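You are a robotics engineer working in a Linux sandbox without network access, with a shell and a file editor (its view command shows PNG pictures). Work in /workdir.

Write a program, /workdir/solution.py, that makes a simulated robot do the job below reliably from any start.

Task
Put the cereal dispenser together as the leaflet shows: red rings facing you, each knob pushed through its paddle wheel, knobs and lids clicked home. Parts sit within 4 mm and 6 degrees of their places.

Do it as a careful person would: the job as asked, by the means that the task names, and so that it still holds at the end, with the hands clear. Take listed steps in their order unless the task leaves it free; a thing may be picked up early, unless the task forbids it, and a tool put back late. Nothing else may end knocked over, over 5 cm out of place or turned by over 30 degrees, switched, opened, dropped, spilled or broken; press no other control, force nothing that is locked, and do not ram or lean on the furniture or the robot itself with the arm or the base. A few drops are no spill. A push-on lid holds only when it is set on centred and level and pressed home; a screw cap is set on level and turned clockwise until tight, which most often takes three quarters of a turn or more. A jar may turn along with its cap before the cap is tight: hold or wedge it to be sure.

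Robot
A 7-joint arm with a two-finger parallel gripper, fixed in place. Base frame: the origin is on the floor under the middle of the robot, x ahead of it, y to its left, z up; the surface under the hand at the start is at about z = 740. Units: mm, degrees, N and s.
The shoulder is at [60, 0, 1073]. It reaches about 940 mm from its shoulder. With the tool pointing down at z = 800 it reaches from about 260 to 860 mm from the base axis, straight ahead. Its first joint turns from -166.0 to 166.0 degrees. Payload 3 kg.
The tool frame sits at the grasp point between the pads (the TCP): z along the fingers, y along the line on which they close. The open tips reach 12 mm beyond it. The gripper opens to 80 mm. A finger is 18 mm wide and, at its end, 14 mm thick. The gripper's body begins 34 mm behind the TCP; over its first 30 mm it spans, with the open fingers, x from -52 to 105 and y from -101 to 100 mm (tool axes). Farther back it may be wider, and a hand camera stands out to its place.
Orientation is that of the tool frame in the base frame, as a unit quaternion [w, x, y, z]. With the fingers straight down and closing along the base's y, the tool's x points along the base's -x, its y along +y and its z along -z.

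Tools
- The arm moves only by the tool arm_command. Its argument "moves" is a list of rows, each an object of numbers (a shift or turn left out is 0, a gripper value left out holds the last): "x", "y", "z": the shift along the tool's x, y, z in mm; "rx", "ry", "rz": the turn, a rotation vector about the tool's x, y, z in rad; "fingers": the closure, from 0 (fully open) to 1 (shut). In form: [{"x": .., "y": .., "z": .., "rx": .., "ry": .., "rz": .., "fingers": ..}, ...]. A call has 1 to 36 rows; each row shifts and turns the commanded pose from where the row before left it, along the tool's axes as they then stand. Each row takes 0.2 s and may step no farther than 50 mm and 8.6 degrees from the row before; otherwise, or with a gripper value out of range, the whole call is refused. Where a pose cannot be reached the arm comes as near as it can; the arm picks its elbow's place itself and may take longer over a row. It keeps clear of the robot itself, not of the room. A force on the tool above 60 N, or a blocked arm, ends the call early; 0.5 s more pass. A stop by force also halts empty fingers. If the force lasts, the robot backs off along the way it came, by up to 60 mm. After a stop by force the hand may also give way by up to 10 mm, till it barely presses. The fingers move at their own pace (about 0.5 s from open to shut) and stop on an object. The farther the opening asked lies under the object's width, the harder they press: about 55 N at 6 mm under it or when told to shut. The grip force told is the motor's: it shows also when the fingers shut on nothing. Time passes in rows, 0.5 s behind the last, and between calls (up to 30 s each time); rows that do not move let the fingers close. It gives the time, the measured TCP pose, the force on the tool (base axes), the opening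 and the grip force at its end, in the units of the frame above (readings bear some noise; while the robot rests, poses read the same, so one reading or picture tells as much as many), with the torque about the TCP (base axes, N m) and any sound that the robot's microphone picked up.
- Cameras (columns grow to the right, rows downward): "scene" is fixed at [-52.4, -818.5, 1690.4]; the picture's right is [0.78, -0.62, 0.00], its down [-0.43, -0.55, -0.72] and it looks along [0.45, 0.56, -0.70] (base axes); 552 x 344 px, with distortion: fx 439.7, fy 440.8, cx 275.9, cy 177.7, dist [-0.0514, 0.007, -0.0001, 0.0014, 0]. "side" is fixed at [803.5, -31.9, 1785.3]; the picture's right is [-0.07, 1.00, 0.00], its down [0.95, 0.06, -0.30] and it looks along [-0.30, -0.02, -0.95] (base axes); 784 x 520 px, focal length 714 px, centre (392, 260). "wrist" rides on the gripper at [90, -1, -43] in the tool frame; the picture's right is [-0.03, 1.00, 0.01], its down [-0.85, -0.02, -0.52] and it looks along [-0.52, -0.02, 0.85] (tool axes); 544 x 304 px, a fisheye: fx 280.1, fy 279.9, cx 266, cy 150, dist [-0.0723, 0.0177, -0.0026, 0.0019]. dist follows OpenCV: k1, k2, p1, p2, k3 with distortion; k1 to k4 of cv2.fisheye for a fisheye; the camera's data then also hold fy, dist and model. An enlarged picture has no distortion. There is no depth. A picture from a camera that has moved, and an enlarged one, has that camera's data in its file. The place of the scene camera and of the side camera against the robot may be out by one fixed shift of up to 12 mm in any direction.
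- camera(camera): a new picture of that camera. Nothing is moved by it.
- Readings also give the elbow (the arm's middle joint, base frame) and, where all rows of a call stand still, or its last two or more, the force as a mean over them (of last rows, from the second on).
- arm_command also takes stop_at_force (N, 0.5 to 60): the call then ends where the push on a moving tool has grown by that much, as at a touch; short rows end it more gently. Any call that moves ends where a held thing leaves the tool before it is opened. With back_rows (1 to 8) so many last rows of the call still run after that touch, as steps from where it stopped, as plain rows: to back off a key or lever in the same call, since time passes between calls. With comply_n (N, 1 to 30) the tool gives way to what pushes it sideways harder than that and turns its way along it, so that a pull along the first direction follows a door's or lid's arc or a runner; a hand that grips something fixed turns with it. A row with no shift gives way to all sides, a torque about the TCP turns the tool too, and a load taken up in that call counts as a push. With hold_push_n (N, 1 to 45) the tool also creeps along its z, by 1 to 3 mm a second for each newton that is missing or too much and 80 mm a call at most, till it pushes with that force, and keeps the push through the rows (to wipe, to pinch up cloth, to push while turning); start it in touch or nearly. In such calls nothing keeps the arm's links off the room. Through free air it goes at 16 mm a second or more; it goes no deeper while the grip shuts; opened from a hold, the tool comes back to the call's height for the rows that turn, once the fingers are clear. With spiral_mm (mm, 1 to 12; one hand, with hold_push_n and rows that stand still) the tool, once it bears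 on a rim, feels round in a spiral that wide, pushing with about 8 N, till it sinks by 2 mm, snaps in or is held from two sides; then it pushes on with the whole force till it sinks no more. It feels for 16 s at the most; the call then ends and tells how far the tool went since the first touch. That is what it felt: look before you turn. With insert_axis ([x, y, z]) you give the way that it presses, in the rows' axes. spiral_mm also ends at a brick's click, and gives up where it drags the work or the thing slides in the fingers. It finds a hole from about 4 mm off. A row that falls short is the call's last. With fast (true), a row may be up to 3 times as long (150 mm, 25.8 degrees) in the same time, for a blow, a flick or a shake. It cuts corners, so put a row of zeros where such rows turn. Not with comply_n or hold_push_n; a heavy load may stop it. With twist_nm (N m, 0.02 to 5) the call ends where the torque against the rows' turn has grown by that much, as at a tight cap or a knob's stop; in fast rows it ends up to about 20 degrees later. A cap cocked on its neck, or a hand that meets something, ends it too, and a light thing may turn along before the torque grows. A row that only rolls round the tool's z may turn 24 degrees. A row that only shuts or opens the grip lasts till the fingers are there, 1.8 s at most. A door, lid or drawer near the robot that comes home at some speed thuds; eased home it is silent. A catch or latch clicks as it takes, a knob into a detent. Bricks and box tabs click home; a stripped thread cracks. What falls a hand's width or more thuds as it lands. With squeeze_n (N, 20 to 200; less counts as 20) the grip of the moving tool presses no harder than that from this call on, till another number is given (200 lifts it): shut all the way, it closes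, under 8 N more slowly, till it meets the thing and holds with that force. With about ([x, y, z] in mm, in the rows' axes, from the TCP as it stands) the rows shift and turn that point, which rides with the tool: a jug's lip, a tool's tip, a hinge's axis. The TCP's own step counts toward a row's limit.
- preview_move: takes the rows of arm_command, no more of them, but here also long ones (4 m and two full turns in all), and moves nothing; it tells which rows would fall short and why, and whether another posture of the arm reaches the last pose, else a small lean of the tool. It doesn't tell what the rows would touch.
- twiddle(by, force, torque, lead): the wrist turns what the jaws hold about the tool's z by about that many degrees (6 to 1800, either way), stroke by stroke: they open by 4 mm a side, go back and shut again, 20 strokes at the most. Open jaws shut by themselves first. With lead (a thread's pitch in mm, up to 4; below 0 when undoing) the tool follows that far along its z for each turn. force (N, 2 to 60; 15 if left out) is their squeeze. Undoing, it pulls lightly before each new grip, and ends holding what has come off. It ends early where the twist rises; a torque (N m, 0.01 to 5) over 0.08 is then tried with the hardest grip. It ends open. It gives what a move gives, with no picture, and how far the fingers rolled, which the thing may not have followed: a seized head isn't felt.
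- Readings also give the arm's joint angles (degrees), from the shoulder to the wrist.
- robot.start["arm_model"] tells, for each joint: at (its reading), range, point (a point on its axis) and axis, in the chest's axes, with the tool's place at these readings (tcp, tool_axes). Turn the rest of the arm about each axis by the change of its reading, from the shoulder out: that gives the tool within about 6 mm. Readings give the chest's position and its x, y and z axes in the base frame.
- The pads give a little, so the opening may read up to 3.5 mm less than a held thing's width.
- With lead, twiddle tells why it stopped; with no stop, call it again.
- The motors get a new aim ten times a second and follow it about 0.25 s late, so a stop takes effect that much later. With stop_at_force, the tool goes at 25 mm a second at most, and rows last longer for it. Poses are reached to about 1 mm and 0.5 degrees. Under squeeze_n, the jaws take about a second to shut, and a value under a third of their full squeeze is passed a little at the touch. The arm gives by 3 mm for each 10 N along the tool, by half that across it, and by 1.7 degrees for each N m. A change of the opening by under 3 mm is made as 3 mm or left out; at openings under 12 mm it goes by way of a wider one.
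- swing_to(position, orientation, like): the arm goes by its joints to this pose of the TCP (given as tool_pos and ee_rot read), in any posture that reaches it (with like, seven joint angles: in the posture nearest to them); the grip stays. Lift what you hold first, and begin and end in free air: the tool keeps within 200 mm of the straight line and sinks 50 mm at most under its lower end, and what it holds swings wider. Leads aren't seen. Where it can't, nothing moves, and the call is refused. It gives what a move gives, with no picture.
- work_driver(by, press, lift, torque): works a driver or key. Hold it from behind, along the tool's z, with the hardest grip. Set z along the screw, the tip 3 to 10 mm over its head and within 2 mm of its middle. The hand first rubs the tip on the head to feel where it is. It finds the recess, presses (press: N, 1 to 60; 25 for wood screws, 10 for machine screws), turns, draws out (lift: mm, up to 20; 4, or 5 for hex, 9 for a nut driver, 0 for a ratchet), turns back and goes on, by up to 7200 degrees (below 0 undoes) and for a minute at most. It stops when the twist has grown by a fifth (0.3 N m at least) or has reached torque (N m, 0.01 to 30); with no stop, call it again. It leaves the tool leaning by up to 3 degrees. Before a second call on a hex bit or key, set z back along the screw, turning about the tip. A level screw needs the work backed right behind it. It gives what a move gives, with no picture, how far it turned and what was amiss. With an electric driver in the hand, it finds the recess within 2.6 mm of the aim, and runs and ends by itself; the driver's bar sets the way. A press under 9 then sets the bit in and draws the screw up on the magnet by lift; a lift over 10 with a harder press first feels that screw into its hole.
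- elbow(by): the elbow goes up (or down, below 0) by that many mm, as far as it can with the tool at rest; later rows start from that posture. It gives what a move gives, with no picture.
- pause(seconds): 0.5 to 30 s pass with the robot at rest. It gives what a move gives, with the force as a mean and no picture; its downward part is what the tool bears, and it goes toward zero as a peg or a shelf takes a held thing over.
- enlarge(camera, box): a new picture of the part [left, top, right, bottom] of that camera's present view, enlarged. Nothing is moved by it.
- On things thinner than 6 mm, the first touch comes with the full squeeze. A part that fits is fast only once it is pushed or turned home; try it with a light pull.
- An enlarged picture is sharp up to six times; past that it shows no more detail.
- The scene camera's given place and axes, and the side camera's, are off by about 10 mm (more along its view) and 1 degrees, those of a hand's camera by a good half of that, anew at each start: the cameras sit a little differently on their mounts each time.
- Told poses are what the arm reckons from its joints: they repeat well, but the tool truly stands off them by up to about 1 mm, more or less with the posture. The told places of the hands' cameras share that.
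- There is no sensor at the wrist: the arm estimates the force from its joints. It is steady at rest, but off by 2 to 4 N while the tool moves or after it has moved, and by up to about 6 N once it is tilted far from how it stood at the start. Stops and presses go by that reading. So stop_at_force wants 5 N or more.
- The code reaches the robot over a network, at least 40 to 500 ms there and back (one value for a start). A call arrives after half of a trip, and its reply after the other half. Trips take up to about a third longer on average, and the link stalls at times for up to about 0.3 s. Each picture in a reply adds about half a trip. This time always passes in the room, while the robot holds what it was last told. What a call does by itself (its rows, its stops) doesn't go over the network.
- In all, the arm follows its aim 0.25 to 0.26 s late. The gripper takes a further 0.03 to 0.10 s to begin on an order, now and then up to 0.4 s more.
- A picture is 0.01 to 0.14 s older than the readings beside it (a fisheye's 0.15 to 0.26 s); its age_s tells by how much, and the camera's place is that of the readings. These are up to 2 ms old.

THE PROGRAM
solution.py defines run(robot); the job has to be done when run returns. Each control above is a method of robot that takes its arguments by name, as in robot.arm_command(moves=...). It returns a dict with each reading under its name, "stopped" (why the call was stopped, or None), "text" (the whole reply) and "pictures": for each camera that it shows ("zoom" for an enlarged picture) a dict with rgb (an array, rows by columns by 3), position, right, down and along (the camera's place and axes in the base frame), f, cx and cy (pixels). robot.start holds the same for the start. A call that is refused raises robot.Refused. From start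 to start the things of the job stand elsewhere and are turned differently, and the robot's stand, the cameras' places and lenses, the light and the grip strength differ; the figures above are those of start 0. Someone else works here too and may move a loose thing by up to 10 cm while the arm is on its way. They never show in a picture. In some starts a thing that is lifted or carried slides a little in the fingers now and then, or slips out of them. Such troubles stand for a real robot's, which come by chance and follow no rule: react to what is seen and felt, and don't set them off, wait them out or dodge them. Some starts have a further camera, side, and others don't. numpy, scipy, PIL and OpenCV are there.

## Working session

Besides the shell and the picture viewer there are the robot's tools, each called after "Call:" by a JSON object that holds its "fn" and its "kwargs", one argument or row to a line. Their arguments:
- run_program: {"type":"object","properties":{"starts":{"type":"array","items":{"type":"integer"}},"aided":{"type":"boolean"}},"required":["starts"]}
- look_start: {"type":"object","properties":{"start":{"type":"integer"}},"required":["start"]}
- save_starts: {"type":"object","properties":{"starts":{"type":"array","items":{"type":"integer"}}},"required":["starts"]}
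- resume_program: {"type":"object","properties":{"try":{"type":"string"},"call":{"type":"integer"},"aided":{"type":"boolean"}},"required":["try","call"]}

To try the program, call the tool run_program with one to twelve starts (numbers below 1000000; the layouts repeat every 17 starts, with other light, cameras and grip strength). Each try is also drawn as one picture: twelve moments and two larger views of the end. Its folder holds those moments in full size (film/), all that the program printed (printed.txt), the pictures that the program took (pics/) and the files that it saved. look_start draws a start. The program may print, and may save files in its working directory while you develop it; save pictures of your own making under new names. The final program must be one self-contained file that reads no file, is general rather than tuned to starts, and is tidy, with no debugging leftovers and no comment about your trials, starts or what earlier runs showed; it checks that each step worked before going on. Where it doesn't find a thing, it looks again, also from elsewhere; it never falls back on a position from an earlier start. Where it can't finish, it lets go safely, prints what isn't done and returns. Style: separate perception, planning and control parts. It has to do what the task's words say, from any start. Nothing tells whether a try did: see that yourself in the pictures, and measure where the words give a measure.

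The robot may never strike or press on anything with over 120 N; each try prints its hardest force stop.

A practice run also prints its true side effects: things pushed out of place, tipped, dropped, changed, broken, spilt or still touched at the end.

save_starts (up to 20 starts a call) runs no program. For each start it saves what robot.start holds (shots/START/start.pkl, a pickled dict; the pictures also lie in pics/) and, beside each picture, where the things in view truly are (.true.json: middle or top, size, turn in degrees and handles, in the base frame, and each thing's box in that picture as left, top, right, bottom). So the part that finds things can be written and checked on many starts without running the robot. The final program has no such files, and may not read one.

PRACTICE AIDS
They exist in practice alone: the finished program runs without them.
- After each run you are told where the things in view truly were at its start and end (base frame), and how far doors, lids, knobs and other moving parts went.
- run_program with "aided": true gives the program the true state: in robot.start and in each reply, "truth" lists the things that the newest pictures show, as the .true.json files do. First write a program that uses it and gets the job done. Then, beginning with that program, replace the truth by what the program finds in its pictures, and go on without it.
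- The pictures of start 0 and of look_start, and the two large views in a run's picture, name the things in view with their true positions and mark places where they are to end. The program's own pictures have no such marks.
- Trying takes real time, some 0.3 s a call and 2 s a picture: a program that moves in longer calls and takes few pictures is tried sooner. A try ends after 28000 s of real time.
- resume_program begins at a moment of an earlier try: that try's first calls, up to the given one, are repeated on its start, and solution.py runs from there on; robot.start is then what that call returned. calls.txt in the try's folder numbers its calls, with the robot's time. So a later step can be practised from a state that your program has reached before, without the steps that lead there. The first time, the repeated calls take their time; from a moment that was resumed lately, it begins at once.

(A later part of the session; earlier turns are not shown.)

```bash
cd /workdir; mkdir -p v; cat > /tmp/a.py <<'E'
import pickle,json,numpy as np
from PIL import Image
for c,nc,nr in [('side',2,3),('scene',3,3)]:
    ims=[Image.open(f'shots/{i}/pics/000_{c}.png') for i in range(17)]
    w,h=ims[0].size
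    n=nc*nr
    for k in range(0,17,n):
        M=Image.new('RGB',(w*nc,h*nr))
        for j,im in enumerate(ims[k:k+n]): M.paste(im,((j%nc)*w,(j//nc)*h))
        M.save(f'v/{c}{k//n}.png')
for i in range(17):
    s=pickle.load(open(f'shots/{i}/start.pkl','rb'))
    print(i,s['tool_pos'],s['ee_rot'],[(k,v['position'],v['along'],v['f']) for k,v in s['pictures'].items()])
E
python3 /tmp/a.py
```

```text
0 [474.0, 103.1, 1018.1] [0.001, -0.001, 1.0, 0.0] [('scene', array([ -52.4, -818.5, 1690.4]), array([ 0.4458,  0.5635, -0.6955]), 439.7), ('wrist', array([ 383.7,  101.2, 1060.7]), array([ 0.5224, -0.0194, -0.8525]), 280.1), ('side', array([ 803.5,  -31.9, 1785.3]), array([-0.2986, -0.0201, -0.9542]), 714.3)]
1 [429.3, 226.2, 1024.3] [0.0, -0.001, 1.0, 0.0] [('scene', array([ 193.4, -904. , 1594.2]), array([ 0.328 ,  0.743 , -0.5835]), 435.3), ('wrist', array([ 343.1,  219. , 1065.8]), array([ 0.6333, -0.0568, -0.7719]), 262.6), ('side', array([ 538.6,  204.6, 1827.5]), array([ 0.0875, -0.0809, -0.9929]), 405.7)]
2 [333.3, 449.6, 1104.1] [0.0, 0.0, 1.0, 0.0] [('scene', array([ 144.2, -471.2, 1451.6]), array([ 0.3299,  0.6757, -0.6592]), 366.1), ('wrist', array([ 248.7,  445.3, 1150. ]), array([ 0.6145, -0.0041, -0.7889]), 289.6), ('side', array([ 386.9,   -6.1, 1821.3]), array([ 0.0801,  0.2275, -0.9705]), 490.0)]
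3 [417.8, 246.9, 1056.9] [0.0, 0.0, 1.0, 0.001] [('scene', array([ 218.9, -556.7, 1392.6]), array([ 0.4817,  0.5975, -0.641 ]), 346.6), ('wrist', array([ 328.4,  243.3, 1103.8]), array([ 0.5836,  0.0194, -0.8118]), 285.0), ('side', array([ 378.6, -133.7, 1775.2]), array([ 0.2893,  0.1426, -0.9466]), 548.4)]
4 [466.8, -97.6, 1055.0] [0.0, 0.0, 1.0, 0.0] [('scene', array([ 983.4, -394.9, 1568.4]), array([-0.3752,  0.4812, -0.7923]), 325.1), ('wrist', array([ 382. ,  -92.3, 1098.8]), array([ 0.5966, -0.0669, -0.7997]), 283.8), ('side', array([-113.9, -787.2, 1351.5]), array([ 0.5892,  0.6901, -0.4204]), 714.3)]
5 [554.1, -24.3, 1064.9] [0.0, 0.0, 1.0, 0.001] [('scene', array([ 226. , -556. , 1447.6]), array([ 0.2978,  0.6839, -0.666 ]), 380.9), ('wrist', array([ 472.1,  -22.9, 1105.8]), array([ 0.6069,  0.0146, -0.7946]), 269.2), ('side', array([ 586.5,  324.1, 1788.8]), array([-0.0871, -0.119 , -0.9891]), 607.5)]
6 [359.6, 361.5, 1079.7] [0.001, 0.0, 1.0, 0.0] [('scene', array([  50.7, -361.2, 1461. ]), array([ 0.539 ,  0.466 , -0.7017]), 369.1), ('wrist', array([ 269.3,  361.5, 1120.5]), array([ 0.5791, -0.0357, -0.8145]), 307.0), ('side', array([ 450.1,  108.1, 1807. ]), array([ 0.2188, -0.0227, -0.9755]), 714.3)]
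7 [412.0, 46.4, 1107.9] [-0.001, 0.0, 1.0, 0.0] [('scene', array([ 223. , -446.8, 1418.9]), array([ 0.5169,  0.5584, -0.6489]), 384.9), ('wrist', array([ 328.7,   47.6, 1152.1]), array([ 0.6178, -0.0441, -0.7851]), 275.0), ('side', array([ 428.9,  166.9, 1790. ]), array([ 0.2498, -0.0358, -0.9676]), 714.3)]
8 [536.5, -47.2, 1099.8] [0.0, 0.0, 1.0, 0.0] [('scene', array([ -48.3, -867.1, 1965.6]), array([ 0.352 ,  0.6208, -0.7005]), 444.1), ('wrist', array([ 447.9,  -51.2, 1140.9]), array([ 0.6256, -0.049 , -0.7786]), 280.5), ('side', array([ 391.2,  485.9, 1802.9]), array([ 0.1783, -0.1874, -0.966 ]), 451.4)]
9 [415.2, 22.9, 1017.2] [0.0, 0.0, 1.0, 0.0] [('scene', array([ 241.8, -481.7, 1596.9]), array([ 0.2577,  0.5116, -0.8197]), 366.1), ('wrist', array([ 323.9,   26.7, 1062.8]), array([ 0.5166,  0.0518, -0.8546]), 287.4), ('side', array([  71. ,   74.2, 2121.3]), array([ 0.3134,  0.0085, -0.9496]), 714.3)]
10 [461.8, -108.5, 1109.0] [-0.002, 0.002, 1.0, 0.001] [('scene', array([1037.6, -786.9, 2180.6]), array([-0.269 ,  0.5892, -0.7619]), 462.1), ('wrist', array([ 372.8, -102.4, 1156.1]), array([ 0.5833,  0.0237, -0.8118]), 265.8), ('side', array([ 150.5,  502.6, 2131.1]), array([ 0.303 , -0.1898, -0.9339]), 714.3)]
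11 [395.0, -85.3, 1044.0] [0.0, 0.0, 1.0, 0.0] [('scene', array([-289.6, -646.7, 1570.2]), array([ 0.6623,  0.4716, -0.5823]), 448.5), ('wrist', array([ 306.7,  -85.9, 1085.6]), array([ 0.5922, -0.0511, -0.8042]), 272.8), ('side', array([ 369.4,  -95. , 1776.5]), array([ 0.2024,  0.0867, -0.9755]), 638.7)]
12 [379.6, -83.6, 1042.8] [0.0, 0.001, 1.0, 0.0] [('scene', array([ -183.5, -1118.4,  1893. ]), array([ 0.4215,  0.6494, -0.6329]), 457.5), ('wrist', array([ 286.4,  -87.4, 1088.9]), array([ 0.5093, -0.0299, -0.8601]), 264.0), ('side', array([ 719.2,  -17.9, 1828.9]), array([-0.1794,  0.065 , -0.9816]), 508.5)]
13 [335.1, 350.9, 1112.4] [0.0, 0.0, 1.0, 0.0] [('scene', array([  91.7, -354.2, 1634.8]), array([ 0.4264,  0.3895, -0.8164]), 376.8), ('wrist', array([ 251.2,  349.7, 1156. ]), array([ 0.6255,  0.0324, -0.7797]), 267.9), ('side', array([ 760.1,   53.5, 1838.6]), array([-0.2147,  0.0968, -0.9719]), 546.9)]
14 [464.2, -141.8, 1044.1] [0.0, 0.0, 1.0, 0.0] [('scene', array([ 719.3, -487.1, 1640.5]), array([-0.0341,  0.5775, -0.8157]), 358.6), ('wrist', array([ 369.8, -140.6, 1091.6]), array([ 0.544 , -0.0494, -0.8377]), 271.0), ('side', array([ 349.2,  148.5, 1807.8]), array([ 0.3029, -0.027 , -0.9526]), 591.2)]
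15 [427.9, -44.8, 1052.9] [0.0, -0.001, 1.0, -0.001] [('scene', array([  63.5, -843.9, 1615.3]), array([ 0.3219,  0.6969, -0.6408]), 439.7), ('wrist', array([ 339.8,  -47. , 1094.2]), array([ 0.6211,  0.0375, -0.7829]), 280.6), ('side', array([ 715. ,  249.8, 1800.2]), array([-0.2317, -0.1411, -0.9625]), 692.0)]
16 [324.0, -360.8, 1099.5] [0.0, 0.0, 1.0, 0.0] [('scene', array([-202. , -945. , 1554.2]), array([ 0.5271,  0.6392, -0.56  ]), 439.7), ('wrist', array([ 240.5, -360.6, 1142.8]), array([ 0.6186, -0.0317, -0.7851]), 302.0), ('side', array([ 220.6,  171.5, 1803.3]), array([ 0.2863, -0.1836, -0.9404]), 578.8)]
```

View /workdir/v/side0.png

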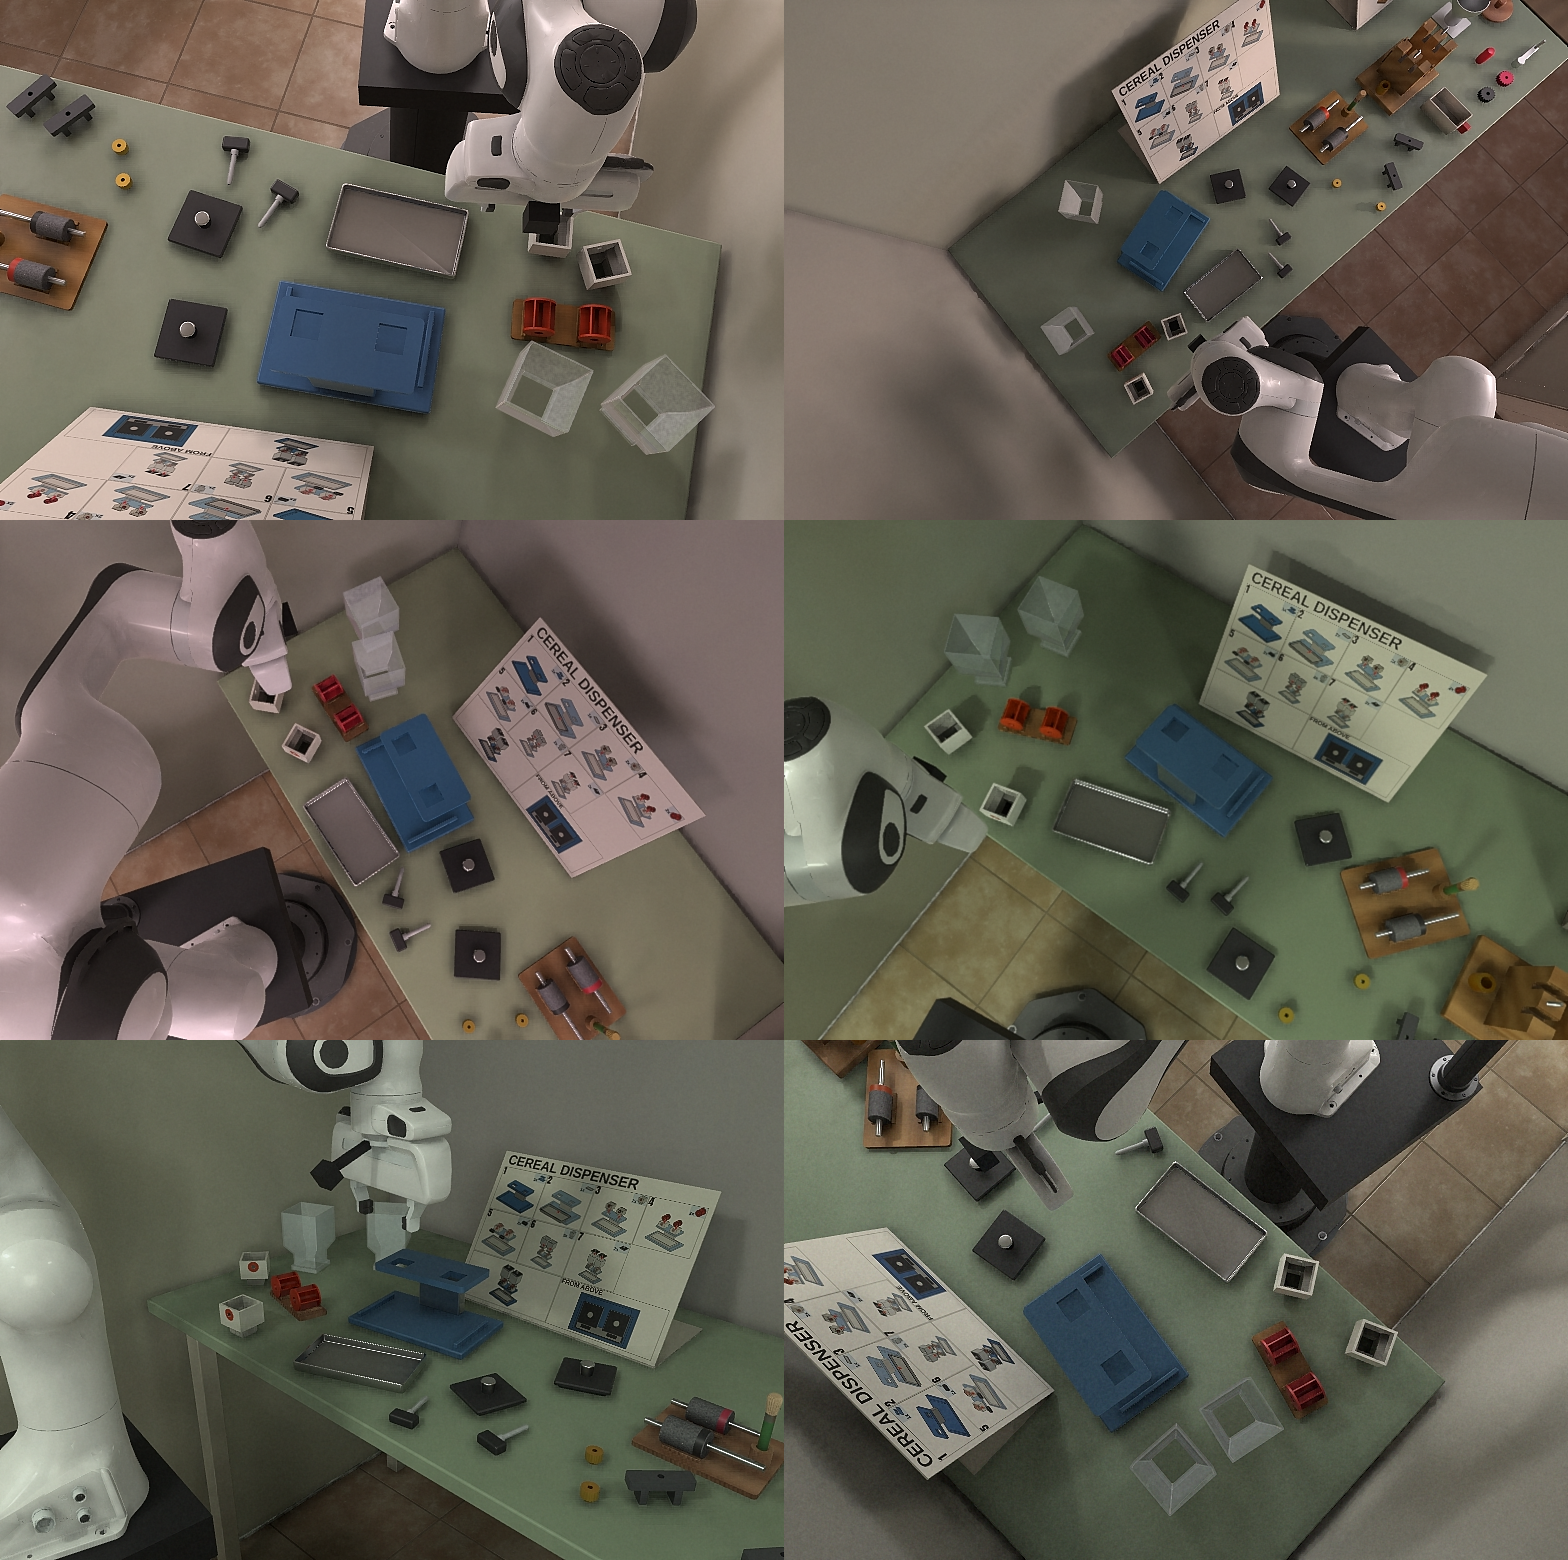

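View /workdir/v/scene0.png

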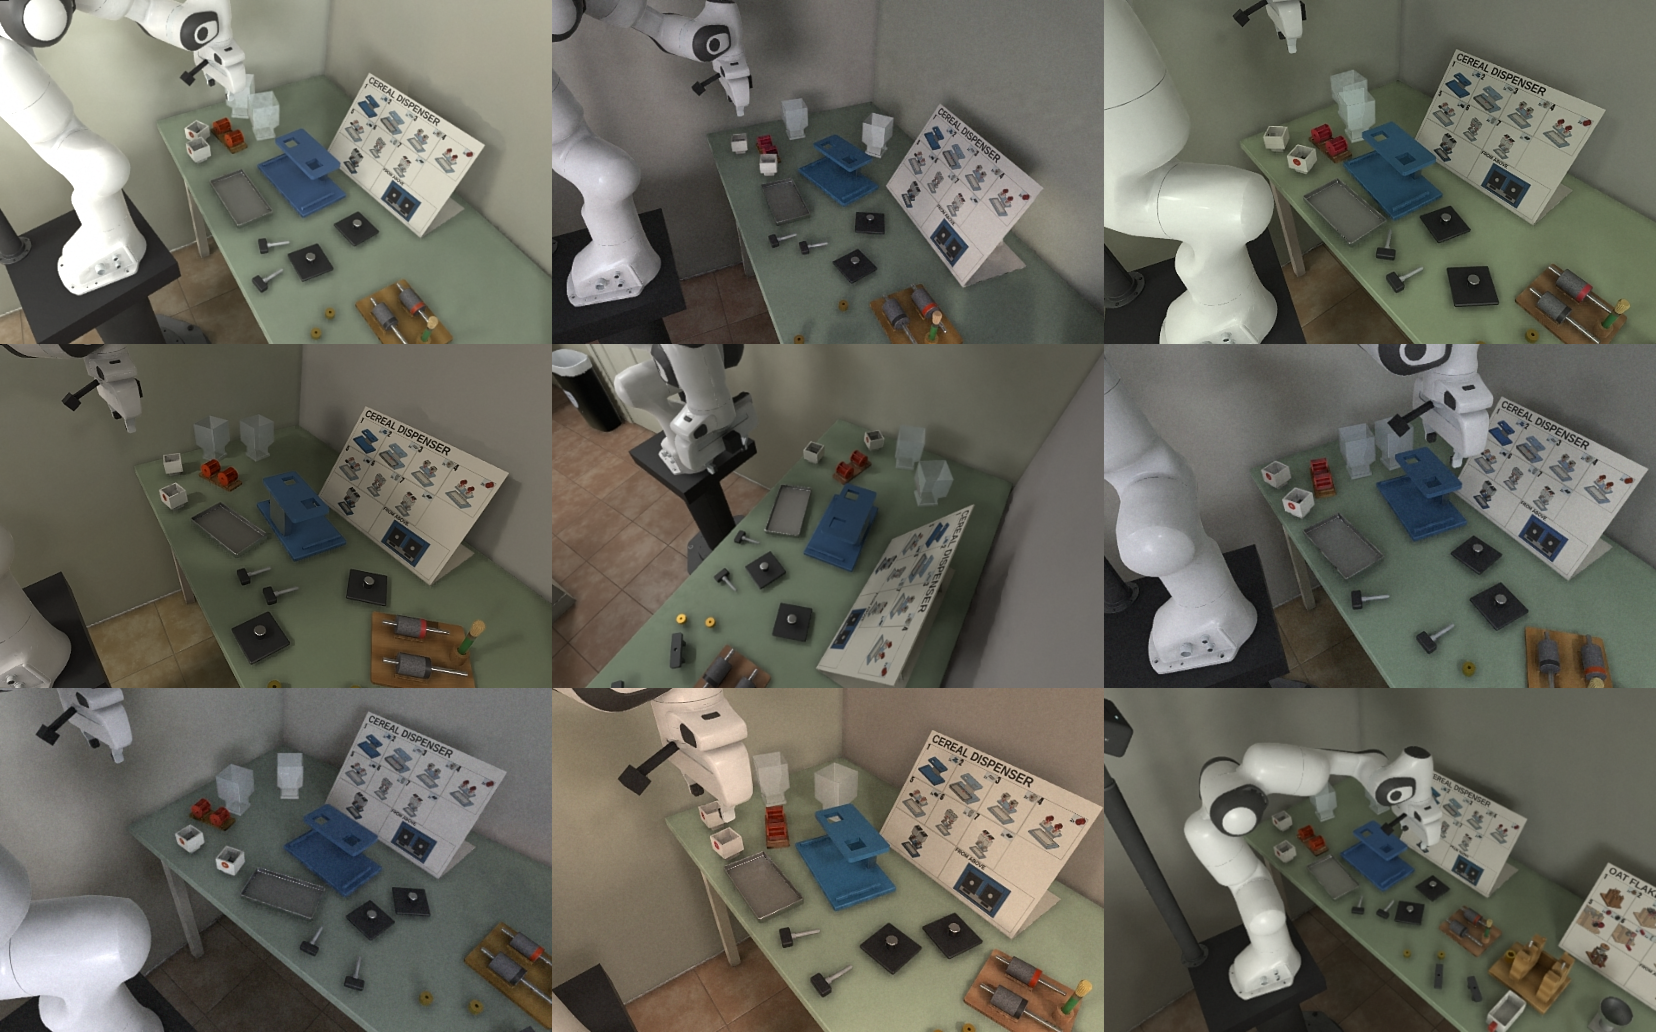

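```bash
cd /workdir; cat > solution.py <<'E'
import numpy as np, cv2
def run(robot):
    print(dir(robot))
    print(robot.start.keys())
    print(robot.start.get('truth'))
    def z(cam,box,name):
        r=robot.enlarge(camera=cam,box=box)
        p=r['pictures']['zoom']
        print(r['text'],r.keys(),{k:(v if k!='rgb' else v.shape) for k,v in p.items()})
        cv2.imwrite(name+'.png',p['rgb'][...,::-1])
    z('side',[465,100,725,330],'leaf')
    z('side',[470,115,610,215],'leaf1')
    z('side',[580,125,720,225],'leaf2')
    z('side',[470,170,650,320],'leaf3')
    z('side',[210,150,350,300],'parts1')
    z('side',[290,200,510,360],'parts2')
    z('side',[380,310,620,430],'parts3')
    z('wrist',[200,100,300,160],'w')
E
```

```text
(no output)
```

Call:
{"fn": "run_program", "kwargs": {
  "starts": [4],
  "aided": true
}}

```text
start 4: the program ran to its end; ended at 3 s after 8 calls; force stops 0; side effects: none; picture: runs/002_start4/film.png
truly, at the start (base frame, mm): dispenser stand middle [694.0, 72.0, 804.0], turned -75.0 degrees; crumb tray middle [513.0, 31.0, 757.0], turned -62.0 degrees; chute middle [426.0, 266.0, 778.0], turned -79.0 degrees; paddle wheel middle [567.0, 344.0, 778.0], turned 82.0 degrees; clear hopper middle [834.0, 345.0, 814.0], turned 40.0 degrees; chute middle [560.0, 453.0, 778.0], turned -36.0 degrees; paddle wheel middle [561.0, 267.0, 778.0], turned 82.0 degrees; clear hopper middle [697.0, 453.0, 814.0], turned -154.0 degrees; wing knob middle [489.0, -129.0, 756.0], turned -72.0 degrees; square lid middle [759.0, -235.0, 765.0], turned -62.0 degrees; wing knob middle [545.0, -262.0, 756.0], turned -95.0 degrees; square lid middle [602.0, -171.0, 765.0], turned -105.0 degrees; thumb nut middle [598.0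, -368.0, 757.0], turned -106.0 degrees; thumb nut middle [532.0, -409.0, 757.0], turned -89.0 degrees
truly, at the end (base frame, mm): dispenser stand middle [694.0, 72.0, 804.0], turned -75.0 degrees; crumb tray middle [513.0, 31.0, 757.0], turned -62.0 degrees; chute middle [426.0, 266.0, 778.0], turned -79.0 degrees; paddle wheel middle [567.0, 344.0, 778.0], turned 82.0 degrees; clear hopper middle [834.0, 345.0, 814.0], turned 40.0 degrees; chute middle [560.0, 453.0, 778.0], turned -36.0 degrees; paddle wheel middle [561.0, 267.0, 778.0], turned 82.0 degrees; clear hopper middle [697.0, 453.0, 814.0], turned -154.0 degrees; wing knob middle [489.0, -129.0, 756.0], turned -72.0 degrees; square lid middle [759.0, -235.0, 765.0], turned -62.0 degrees; wing knob middle [545.0, -262.0, 756.0], turned -95.0 degrees; square lid middle [602.0, -171.0, 765.0], turned -105.0 degrees; thumb nut middle [598.0, -368.0, 757.0], turned -106.0 degrees; thumb nut middle [532.0, -409.0, 757.0], turned -89.0 degrees
': 3714.6, 'cx': -377.6, 'cy': 754.0, 'age_s': 0.022, 'rgb': (520, 784, 3)}
5.20 times; it has an f, cx and cy of its own dict_keys(['stopped', 'text', '5.20 times; it has an f, cx and cy of its own', 'truth', 'pictures']) {'position': array([-113.9, -787.2, 1351.5]), 'right': array([ 0.7605, -0.6493,  0.    ]), 'down': array([-0.273 , -0.3197, -0.9074]), 'along': array([ 0.5892,  0.6901, -0.4204]), 'f': 3714.6, 'cx': -949.6, 'cy': 702.0, 'age_s': 0.036, 'rgb': (520, 784, 3)}
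3.47 times; it has an f, cx and cy of its own dict_keys(['stopped', 'text', '3.47 times; it has an f, cx and cy of its own', 'truth', 'pictures']) {'position': array([-113.9, -787.2, 1351.5]), 'right': array([ 0.7605, -0.6493,  0.    ]), 'down': array([-0.273 , -0.3197, -0.9074]), 'along': array([ 0.5892,  0.6901, -0.4204]), 'f': 2476.4, 'cx': -190.4, 'cy': 312.0, 'age_s': 0.041, 'rgb': (520, 784, 3)}
3.47 times; it has an f, cx and cy of its own dict_keys(['stopped', 'text', '3.47 times; it has an f, cx and cy of its own', 'truth', 'pictures']) {'position': array([-113.9, -787.2, 1351.5]), 'right': array([ 0.7605, -0.6493,  0.    ]), 'down': array([-0.273 , -0.3197, -0.9074]), 'along': array([ 0.5892,  0.6901, -0.4204]), 'f': 2476.4, 'cx': 780.3, 'cy': 381.3, 'age_s': 0.035, 'rgb': (520, 784, 3)}
3.25 times; it has an f, cx and cy of its own dict_keys(['stopped', 'text', '3.25 times; it has an f, cx and cy of its own', 'truth', 'pictures']) {'position': array([-113.9, -787.2, 1351.5]), 'right': array([ 0.7605, -0.6493,  0.    ]), 'down': array([-0.273 , -0.3197, -0.9074]), 'along': array([ 0.5892,  0.6901, -0.4204]), 'f': 2321.6, 'cx': 366.0, 'cy': 195.0, 'age_s': 0.03, 'rgb': (520, 784, 3)}
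3.27 times; it has an f, cx and cy of its own dict_keys(['stopped', 'text', '3.27 times; it has an f, cx and cy of its own', 'truth', 'pictures']) {'position': array([-113.9, -787.2, 1351.5]), 'right': array([ 0.7605, -0.6493,  0.    ]), 'down': array([-0.273 , -0.3197, -0.9074]), 'along': array([ 0.5892,  0.6901, -0.4204]), 'f': 2333.5, 'cx': 39.2, 'cy': -99.3, 'age_s': 0.048, 'rgb': (520, 784, 3)}
5.24 times; it has an f, cx and cy of its own dict_keys(['stopped', 'text', '5.24 times; it has an f, cx and cy of its own', 'truth', 'pictures']) {'position': array([ 382. ,  -92.3, 1098.8]), 'right': array([ 0.1082,  0.9941, -0.0024]), 'down': array([ 0.7952, -0.0851,  0.6004]), 'along': array([ 0.5966, -0.0669, -0.7997]), 'f': 1486.6, 'cx': 446.6, 'cy': 369.8, 'age_s': 0.222, 'rgb': (544, 544, 3)}
```

```bash
cd /workdir; ls -R runs/002_start4 | head -60; head -c 2500 runs/002_start4/printed.txt; cat runs/002_start4/calls.txt
cat > mont.py <<'E'
import sys
from PIL import Image
out,nc=sys.argv[1],int(sys.argv[2]); fs=sys.argv[3:]
sc=1
if fs[0].startswith('x'): sc=float(fs[0][1:]); fs=fs[1:]
ims=[Image.open(f).convert('RGB') for f in fs]
ims=[i.resize((int(i.width*sc),int(i.height*sc)),Image.LANCZOS) for i in ims]
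w=max(i.width for i in ims);h=max(i.height for i in ims)
nr=(len(ims)+nc-1)//nc
M=Image.new('RGB',(w*nc,h*nr))
for j,im in enumerate(ims): M.paste(im,((j%nc)*w,(j//nc)*h))
M.save(out)
E
cd runs/002_start4; D=$(dirname $(find . -name leaf1.png)); cd $D; python3 /workdir/mont.py /workdir/v/m.png 2 leaf1.png leaf2.png leaf3.png parts1.png parts2.png parts3.png
```

```text
runs/002_start4:
calls.txt
film
film.png
leaf.png
leaf1.png
leaf2.png
leaf3.png
parts1.png
parts2.png
parts3.png
pics
printed.txt
solution.py
w.png

runs/002_start4/film:
00_0s.png
01_0s.png
02_0s.png
03_0s.png
04_0s.png
05_0s.png
06_3s.png
07_3s.png
08_3s.png
09_3s.png
10_3s.png
11_3s.png

runs/002_start4/pics:
000_scene.json
000_scene.png
000_side.json
000_side.png
000_wrist.json
000_wrist.png
001_zoom.json
001_zoom.png
002_zoom.json
002_zoom.png
003_zoom.json
003_zoom.png
004_zoom.json
004_zoom.png
005_zoom.json
005_zoom.png
006_zoom.json
006_zoom.png
007_zoom.json
007_zoom.png
008_zoom.json
008_zoom.png
['Refused', '__class__', '__copy__', '__deepcopy__', '__delattr__', '__dict__', '__dir__', '__doc__', '__eq__', '__firstlineno__', '__format__', '__ge__', '__getattr__', '__getattribute__', '__getstate__', '__gt__', '__hash__', '__init__', '__init_subclass__', '__le__', '__lt__', '__module__', '__ne__', '__new__', '__reduce__', '__reduce_ex__', '__repr__', '__setattr__', '__sizeof__', '__static_attributes__', '__str__', '__subclasshook__', '__weakref__', '_answer', '_n', 'start']
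dict_keys(['stopped', 'text', 'time', 'tool_pos', 'ee_rot', 'contact_force', 'torque', 'width', 'finger_force', 'joint angles', 'elbow', 'chest position', 'chest axes', 'truth', 'pictures', 'arm_model'])
[{'name': 'dispenser stand', 'centre': [694.0, 72.0, 804.0], 'size': [245.0, 152.0, 113.0], 'yaw': -75.0, 'tilt': 0, 'foot_top_z': [748.0, 861.0]}, {'name': 'crumb tray', 'centre': [513.0, 31.0, 757.0], 'size': [196.0, 108.0, 18.0], 'yaw': -62.0, 'tilt': 0, 'foot_top_z': [748.0, 766.0]}, {'name': 'chute', 'centre': [426.0, 266.0, 778.0], 'size': [55.0, 59.0, 55.0], 'yaw': -79.0, 'tilt': 90, 'foot_top_z': [748.0, 807.0]}, {'name': 'paddle wheel', 'centre': [567.0, 344.0, 778.0], 'size': [44.0, 43.0, 45.0], 'yaw': 82.0, 'tilt': 90, 'foot_top_z': [756.0, 799.0]}, {'name': 'clear hopper', 'centre': [834.0, 345.0, 814.0], 'size': [84.0, 84.0, 132.0], 'yaw': 40.0, 'tilt': 0, 'foot_top_z': [748.0, 880.0]}, {'name': 'chute', 'centre': [560.0, 453.0, 778.0], 'size': [55.0, 59.0, 55.0], 'yaw': -36.0, 'tilt': 90, 'foot_top_z': [748.0, 807.0]}, {'name': 'paddle wheel', 'centre': [561.0, 267.0, 778.0], 'size': [44.0, 43.0, 45.0], 'yaw': 82.0, 'tilt': 90, 'foot_top_z': [756.0, 799.0]}, {'name': 'clear hopper', 'centre': [697.0, 453.0, 814.0], 'size': [84.0, 84.0, 132.0], 'yaw': -154.0, 'tilt': 0, 'foot_top_z': [748.0, 880.0]}, {'name': 'wing knob', 'centre': [489.0, -129.0, 756.0], 'size': [41.0, 16.0, 79.0], 'yaw': -72.0, 'tilt': 90, 'foot_top_z': [748.0, 764.0]}, {'name': 'square lid', 'centre': [759.0, -235.0, 765.0], 'size': [86.0, 86.0, 33.0], 'yaw': -62.0, 'tilt': 0, 'foot_top_z': [748.0, 781.0]}, {'name': 'wing knob', 'centre': [545.0, -262.0, 756.0], 'size': [41.0, 16.0, 79.0], 'yaw': -95.0, 'tilt': 90, 'foot_top_z': [748.0, 764.0]}, {'name': 'square lid', 'centre': [602.0, -171.0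, 765.0], 'size': [86.0, 86.0, 33.0], 'yaw': -105.0, 'tilt': 0, 'foot_top_z': [748.0, 781.0]}, {'name': 'thumb nut', 'centre': [598.0, -368.0, 757.0], 'size': [23.0, 23.0, 18.0], 'yaw': -106.0, 'tilt': 0, 'foot1 0.1 s enlarge
2 0.5 s enlarge
3 0.9 s enlarge
4 1.2 s enlarge
5 1.6 s enlarge
6 2.0 s enlarge
7 2.3 s enlarge
8 2.7 s enlarge
```

View /workdir/v/m.png

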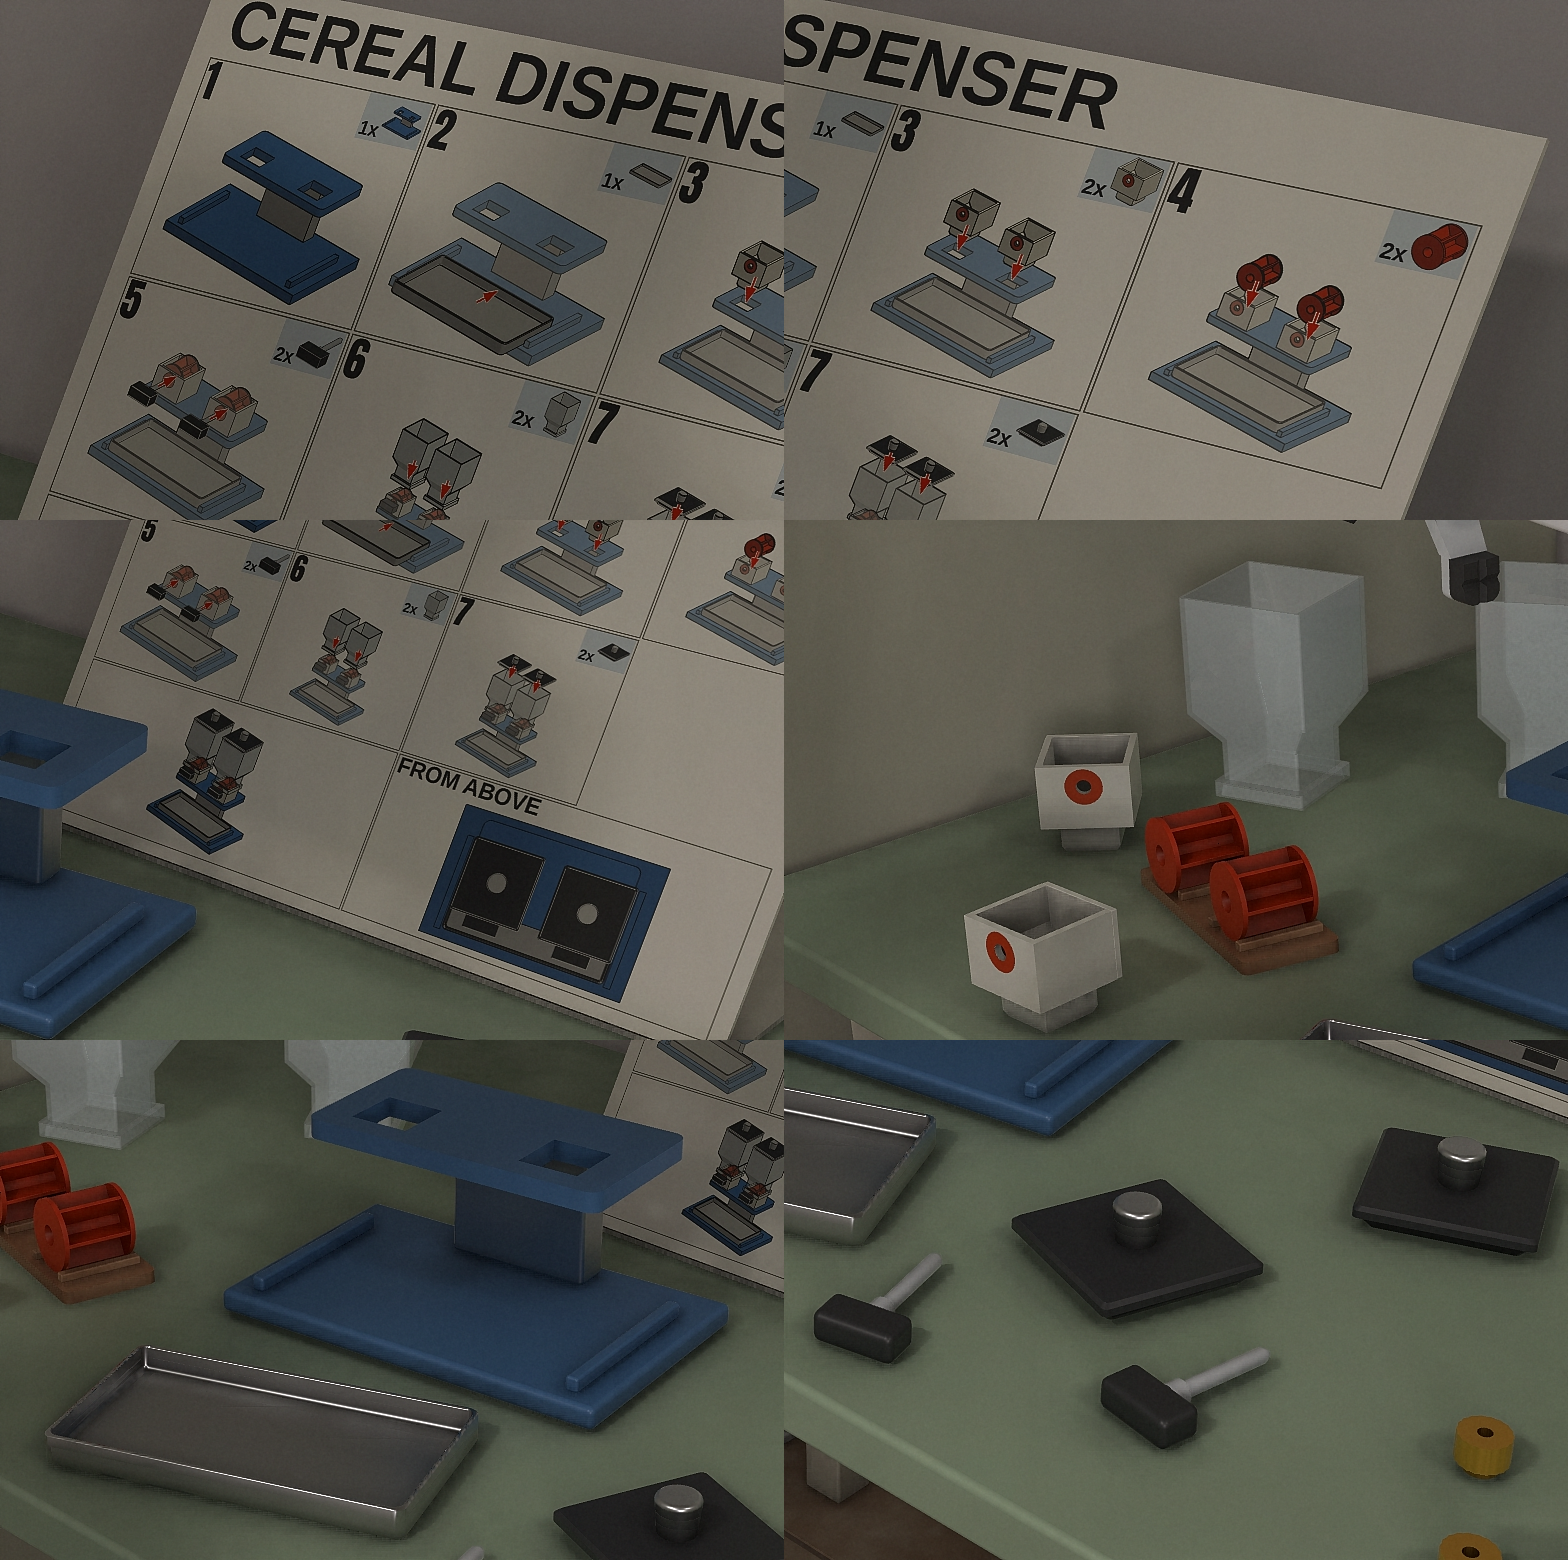

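Call:
{"fn": "look_start", "kwargs": {
  "start": 3
}}

```text
time: 0.0
tool_pos: [417.8, 246.9, 1056.9]
ee_rot: [0.0, 0.0, 1.0, 0.001]
contact_force: [0.0, 0.0, 0.0]
torque: [0.0, 0.0, 0.0]
width: 79.9
finger_force: 0.1
joint angles: [32.7, -18.6, 1.8, 140.8, 0.8, 57.8, 34.0]
elbow: [40.1, -9.9, 1399.0]
chest position: [0.0, -0.0, 1073.0]
chest axes: [[1.0, 0.0003, 0.0], [-0.0003, 1.0, 0.0], [0.0, 0.0, 1.0]]
pictures: runs/003_start3/pics/000_scene.png, runs/003_start3/pics/000_wrist.png, runs/003_start3/pics/000_side.png
```

Call:
{"fn": "save_starts", "kwargs": {
  "starts": [17,18,19,20,21,22,23,24,25,26,27,28,29,30,31,32,33,37,48,49]
}}

```text
shots/17: start.pkl, pics/000_scene.true.json, pics/000_wrist.true.json, pics/000_side.true.json
shots/18: start.pkl, pics/000_scene.true.json, pics/000_wrist.true.json, pics/000_side.true.json
shots/19: start.pkl, pics/000_scene.true.json, pics/000_wrist.true.json, pics/000_side.true.json
shots/20: start.pkl, pics/000_scene.true.json, pics/000_wrist.true.json, pics/000_side.true.json
shots/21: start.pkl, pics/000_scene.true.json, pics/000_wrist.true.json, pics/000_side.true.json
shots/22: start.pkl, pics/000_scene.true.json, pics/000_wrist.true.json, pics/000_side.true.json
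shots/23: start.pkl, pics/000_scene.true.json, pics/000_wrist.true.json, pics/000_side.true.json
shots/24: start.pkl, pics/000_scene.true.json, pics/000_wrist.true.json, pics/000_side.true.json
shots/25: start.pkl, pics/000_scene.true.json, pics/000_wrist.true.json, pics/000_side.true.json
shots/26: start.pkl, pics/000_scene.true.json, pics/000_wrist.true.json, pics/000_side.true.json
shots/27: start.pkl, pics/000_scene.true.json, pics/000_wrist.true.json, pics/000_side.true.json
shots/28: start.pkl, pics/000_scene.true.json, pics/000_wrist.true.json, pics/000_side.true.json
shots/29: start.pkl, pics/000_scene.true.json, pics/000_wrist.true.json, pics/000_side.true.json
shots/30: start.pkl, pics/000_scene.true.json, pics/000_wrist.true.json, pics/000_side.true.json
shots/31: start.pkl, pics/000_scene.true.json, pics/000_wrist.true.json, pics/000_side.true.json
shots/32: start.pkl, pics/000_scene.true.json, pics/000_wrist.true.json, pics/000_side.true.json
shots/33: start.pkl, pics/000_scene.true.json, pics/000_wrist.true.json, pics/000_side.true.json
shots/37: start.pkl, pics/000_scene.true.json, pics/000_wrist.true.json, pics/000_side.true.json
shots/48: start.pkl, pics/000_scene.true.json, pics/000_wrist.true.json, pics/000_side.true.json
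shots/49: start.pkl, pics/000_scene.true.json, pics/000_wrist.true.json, pics/000_side.true.json
```

```bash
cd /workdir; cat > /tmp/a.py <<'E'
import pickle,json,numpy as np,os
for i in sorted(map(int,os.listdir('shots')),key=lambda i:(i%17,i)):
    seen={}
    for c in ['scene','side','wrist']:
        for t in json.load(open(f'shots/{i}/pics/000_{c}.true.json'))['things']:
            seen[(t['name'],tuple(t['centre']))]=t
    print(i%17,i,end=': ')
    for k in sorted(seen):
        t=seen[k]
        if t['name'] in('dispenser stand','crumb tray','clear hopper'): print(t['name'][:5],[int(x) for x in t['centre'][:2]],t['size'][0],t['yaw'],end=' | ')
    print(t['foot_top_z'][0])
E
python3 /tmp/a.py; python3 mont.py v/m.png 2 runs/003_start3/pics/000_side.png shots/14/pics/000_side.png shots/15/pics/000_side.png shots/10/pics/000_side.png
```

```text
0 0: clear [658, 156] 86.0 -23.0 | clear [669, 302] 86.0 43.0 | crumb [417, -48] 201.0 81.0 | dispe [599, -103] 251.0 -96.0 | 740.0
0 17: clear [658, 156] 86.0 -23.0 | clear [669, 302] 86.0 43.0 | crumb [417, -48] 201.0 81.0 | dispe [599, -103] 251.0 -96.0 | 740.0
1 1: clear [682, 434] 81.0 83.0 | clear [896, 205] 81.0 -143.0 | crumb [506, 79] 187.0 -94.0 | dispe [699, 112] 234.0 -76.0 | 745.0
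1 18: clear [682, 434] 81.0 82.0 | clear [896, 204] 81.0 -143.0 | crumb [506, 79] 187.0 -94.0 | dispe [699, 111] 234.0 -76.0 | 745.0
2 2: clear [528, 498] 92.0 -2.0 | clear [555, 626] 92.0 8.0 | crumb [356, 185] 214.0 -75.0 | dispe [522, 242] 268.0 -83.0 | 736.0
2 19: clear [528, 498] 92.0 -2.0 | clear [555, 626] 92.0 8.0 | crumb [356, 185] 214.0 -75.0 | dispe [522, 242] 268.0 -83.0 | 736.0
3 3: clear [754, 470] 87.0 110.0 | clear [884, 381] 87.0 92.0 | crumb [574, 90] 202.0 -83.0 | dispe [745, -10] 252.0 76.0 | 742.0
3 20: clear [754, 470] 87.0 110.0 | clear [884, 381] 87.0 92.0 | crumb [574, 90] 202.0 -83.0 | dispe [745, -11] 252.0 76.0 | 742.0
3 37: clear [754, 470] 87.0 110.0 | clear [884, 381] 87.0 92.0 | crumb [574, 90] 202.0 -83.0 | dispe [745, -11] 252.0 76.0 | 742.0
4 4: clear [697, 453] 84.0 -154.0 | clear [834, 345] 84.0 40.0 | crumb [513, 31] 196.0 -62.0 | dispe [694, 72] 245.0 -75.0 | 748.0
4 21: clear [697, 453] 84.0 -154.0 | clear [834, 345] 84.0 40.0 | crumb [513, 31] 196.0 -62.0 | dispe [694, 72] 245.0 -75.0 | 748.0
5 5: clear [525, 412] 90.0 -94.0 | clear [648, 411] 90.0 4.0 | crumb [369, 113] 210.0 -76.0 | dispe [624, 184] 263.0 -90.0 | 738.0
5 22: clear [525, 412] 90.0 -94.0 | clear [648, 411] 90.0 4.0 | crumb [369, 113] 210.0 -76.0 | dispe [624, 183] 263.0 -90.0 | 738.0
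6 6: clear [698, 351] 81.0 102.0 | clear [866, 278] 81.0 -139.0 | crumb [521, 13] 187.0 -72.0 | dispe [701, -6] 234.0 -99.0 | 734.0
6 23: clear [698, 352] 81.0 102.0 | clear [865, 278] 81.0 -139.0 | crumb [521, 13] 187.0 -72.0 | dispe [701, -6] 234.0 -99.0 | 734.0
7 7: clear [798, 494] 91.0 159.0 | clear [894, 298] 91.0 8.0 | crumb [542, 179] 213.0 -98.0 | dispe [736, 99] 266.0 -107.0 | 743.0
7 24: clear [798, 493] 91.0 159.0 | clear [894, 298] 91.0 8.0 | crumb [542, 179] 213.0 -98.0 | dispe [736, 99] 266.0 -107.0 | 743.0
8 8: clear [526, 621] 92.0 -4.0 | clear [759, 535] 92.0 -175.0 | crumb [381, 252] 213.0 -86.0 | dispe [564, 233] 267.0 -81.0 | 732.0
8 25: clear [526, 621] 92.0 -4.0 | clear [759, 535] 92.0 -175.0 | crumb [381, 252] 213.0 -86.0 | dispe [564, 233] 267.0 -81.0 | 732.0
9 9: clear [552, 431] 80.0 84.0 | clear [623, 310] 80.0 162.0 | crumb [375, 49] 187.0 -78.0 | dispe [550, 95] 234.0 -78.0 | 749.0
9 26: clear [552, 431] 80.0 84.0 | clear [623, 310] 80.0 162.0 | crumb [375, 49] 187.0 -78.0 | dispe [550, 95] 234.0 -78.0 | 749.0
10 10: clear [436, 633] 89.0 -60.0 | clear [737, 494] 89.0 84.0 | crumb [440, 263] 207.0 -64.0 | dispe [672, 229] 258.0 -121.0 | 743.0
10 27: clear [436, 633] 89.0 -60.0 | clear [737, 494] 89.0 84.0 | crumb [440, 262] 207.0 -64.0 | dispe [672, 229] 258.0 -121.0 | 743.0
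11 11: clear [713, 281] 87.0 -100.0 | clear [777, 115] 87.0 108.0 | crumb [463, -18] 202.0 -104.0 | dispe [654, -87] 252.0 -86.0 | 733.0
11 28: clear [713, 281] 87.0 -100.0 | clear [777, 115] 87.0 108.0 | crumb [463, -18] 202.0 -104.0 | dispe [654, -87] 252.0 -86.0 | 733.0
12 12: clear [694, 367] 84.0 156.0 | clear [780, 223] 84.0 30.0 | crumb [488, 37] 194.0 -77.0 | dispe [665, 16] 243.0 -83.0 | 750.0
12 29: clear [695, 367] 84.0 156.0 | clear [780, 222] 84.0 30.0 | crumb [488, 37] 194.0 -77.0 | dispe [665, 16] 243.0 -83.0 | 750.0
13 13: clear [695, 354] 87.0 -107.0 | clear [695, 492] 87.0 -22.0 | crumb [415, 160] 203.0 -106.0 | dispe [594, 79] 253.0 -95.0 | 737.0
13 30: clear [695, 354] 87.0 -107.0 | clear [695, 492] 87.0 -22.0 | crumb [415, 160] 203.0 -106.0 | dispe [594, 79] 253.0 -95.0 | 737.0
14 14: clear [749, 452] 82.0 29.0 | clear [765, 296] 82.0 -28.0 | crumb [591, 107] 191.0 -70.0 | dispe [779, 70] 239.0 107.0 | 737.0
14 31: clear [749, 452] 82.0 29.0 | clear [765, 296] 82.0 -28.0 | crumb [591, 107] 191.0 -70.0 | dispe [779, 70] 239.0 107.0 | 737.0
14 48: clear [749, 452] 82.0 29.0 | clear [765, 296] 82.0 -28.0 | crumb [591, 107] 191.0 -70.0 | dispe [779, 70] 239.0 107.0 | 737.0
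15 15: clear [501, 535] 80.0 89.0 | clear [559, 398] 80.0 -69.0 | crumb [364, 135] 186.0 -85.0 | dispe [521, 123] 233.0 99.0 | 750.0
15 32: clear [501, 535] 80.0 89.0 | clear [559, 398] 80.0 -69.0 | crumb [364, 135] 186.0 -85.0 | dispe [521, 123] 233.0 99.0 | 750.0
15 49: clear [501, 535] 80.0 89.0 | clear [559, 398] 80.0 -69.0 | crumb [364, 135] 186.0 -85.0 | dispe [521, 123] 233.0 99.0 | 750.0
16 16: clear [655, 153] 93.0 -97.0 | clear [704, 285] 93.0 -23.0 | crumb [391, -66] 216.0 -91.0 | dispe [563, -120] 270.0 -98.0 | 740.0
16 33: clear [655, 152] 93.0 -97.0 | clear [704, 284] 93.0 -23.0 | crumb [391, -66] 216.0 -91.0 | dispe [562, -120] 270.0 -98.0 | 740.0
```

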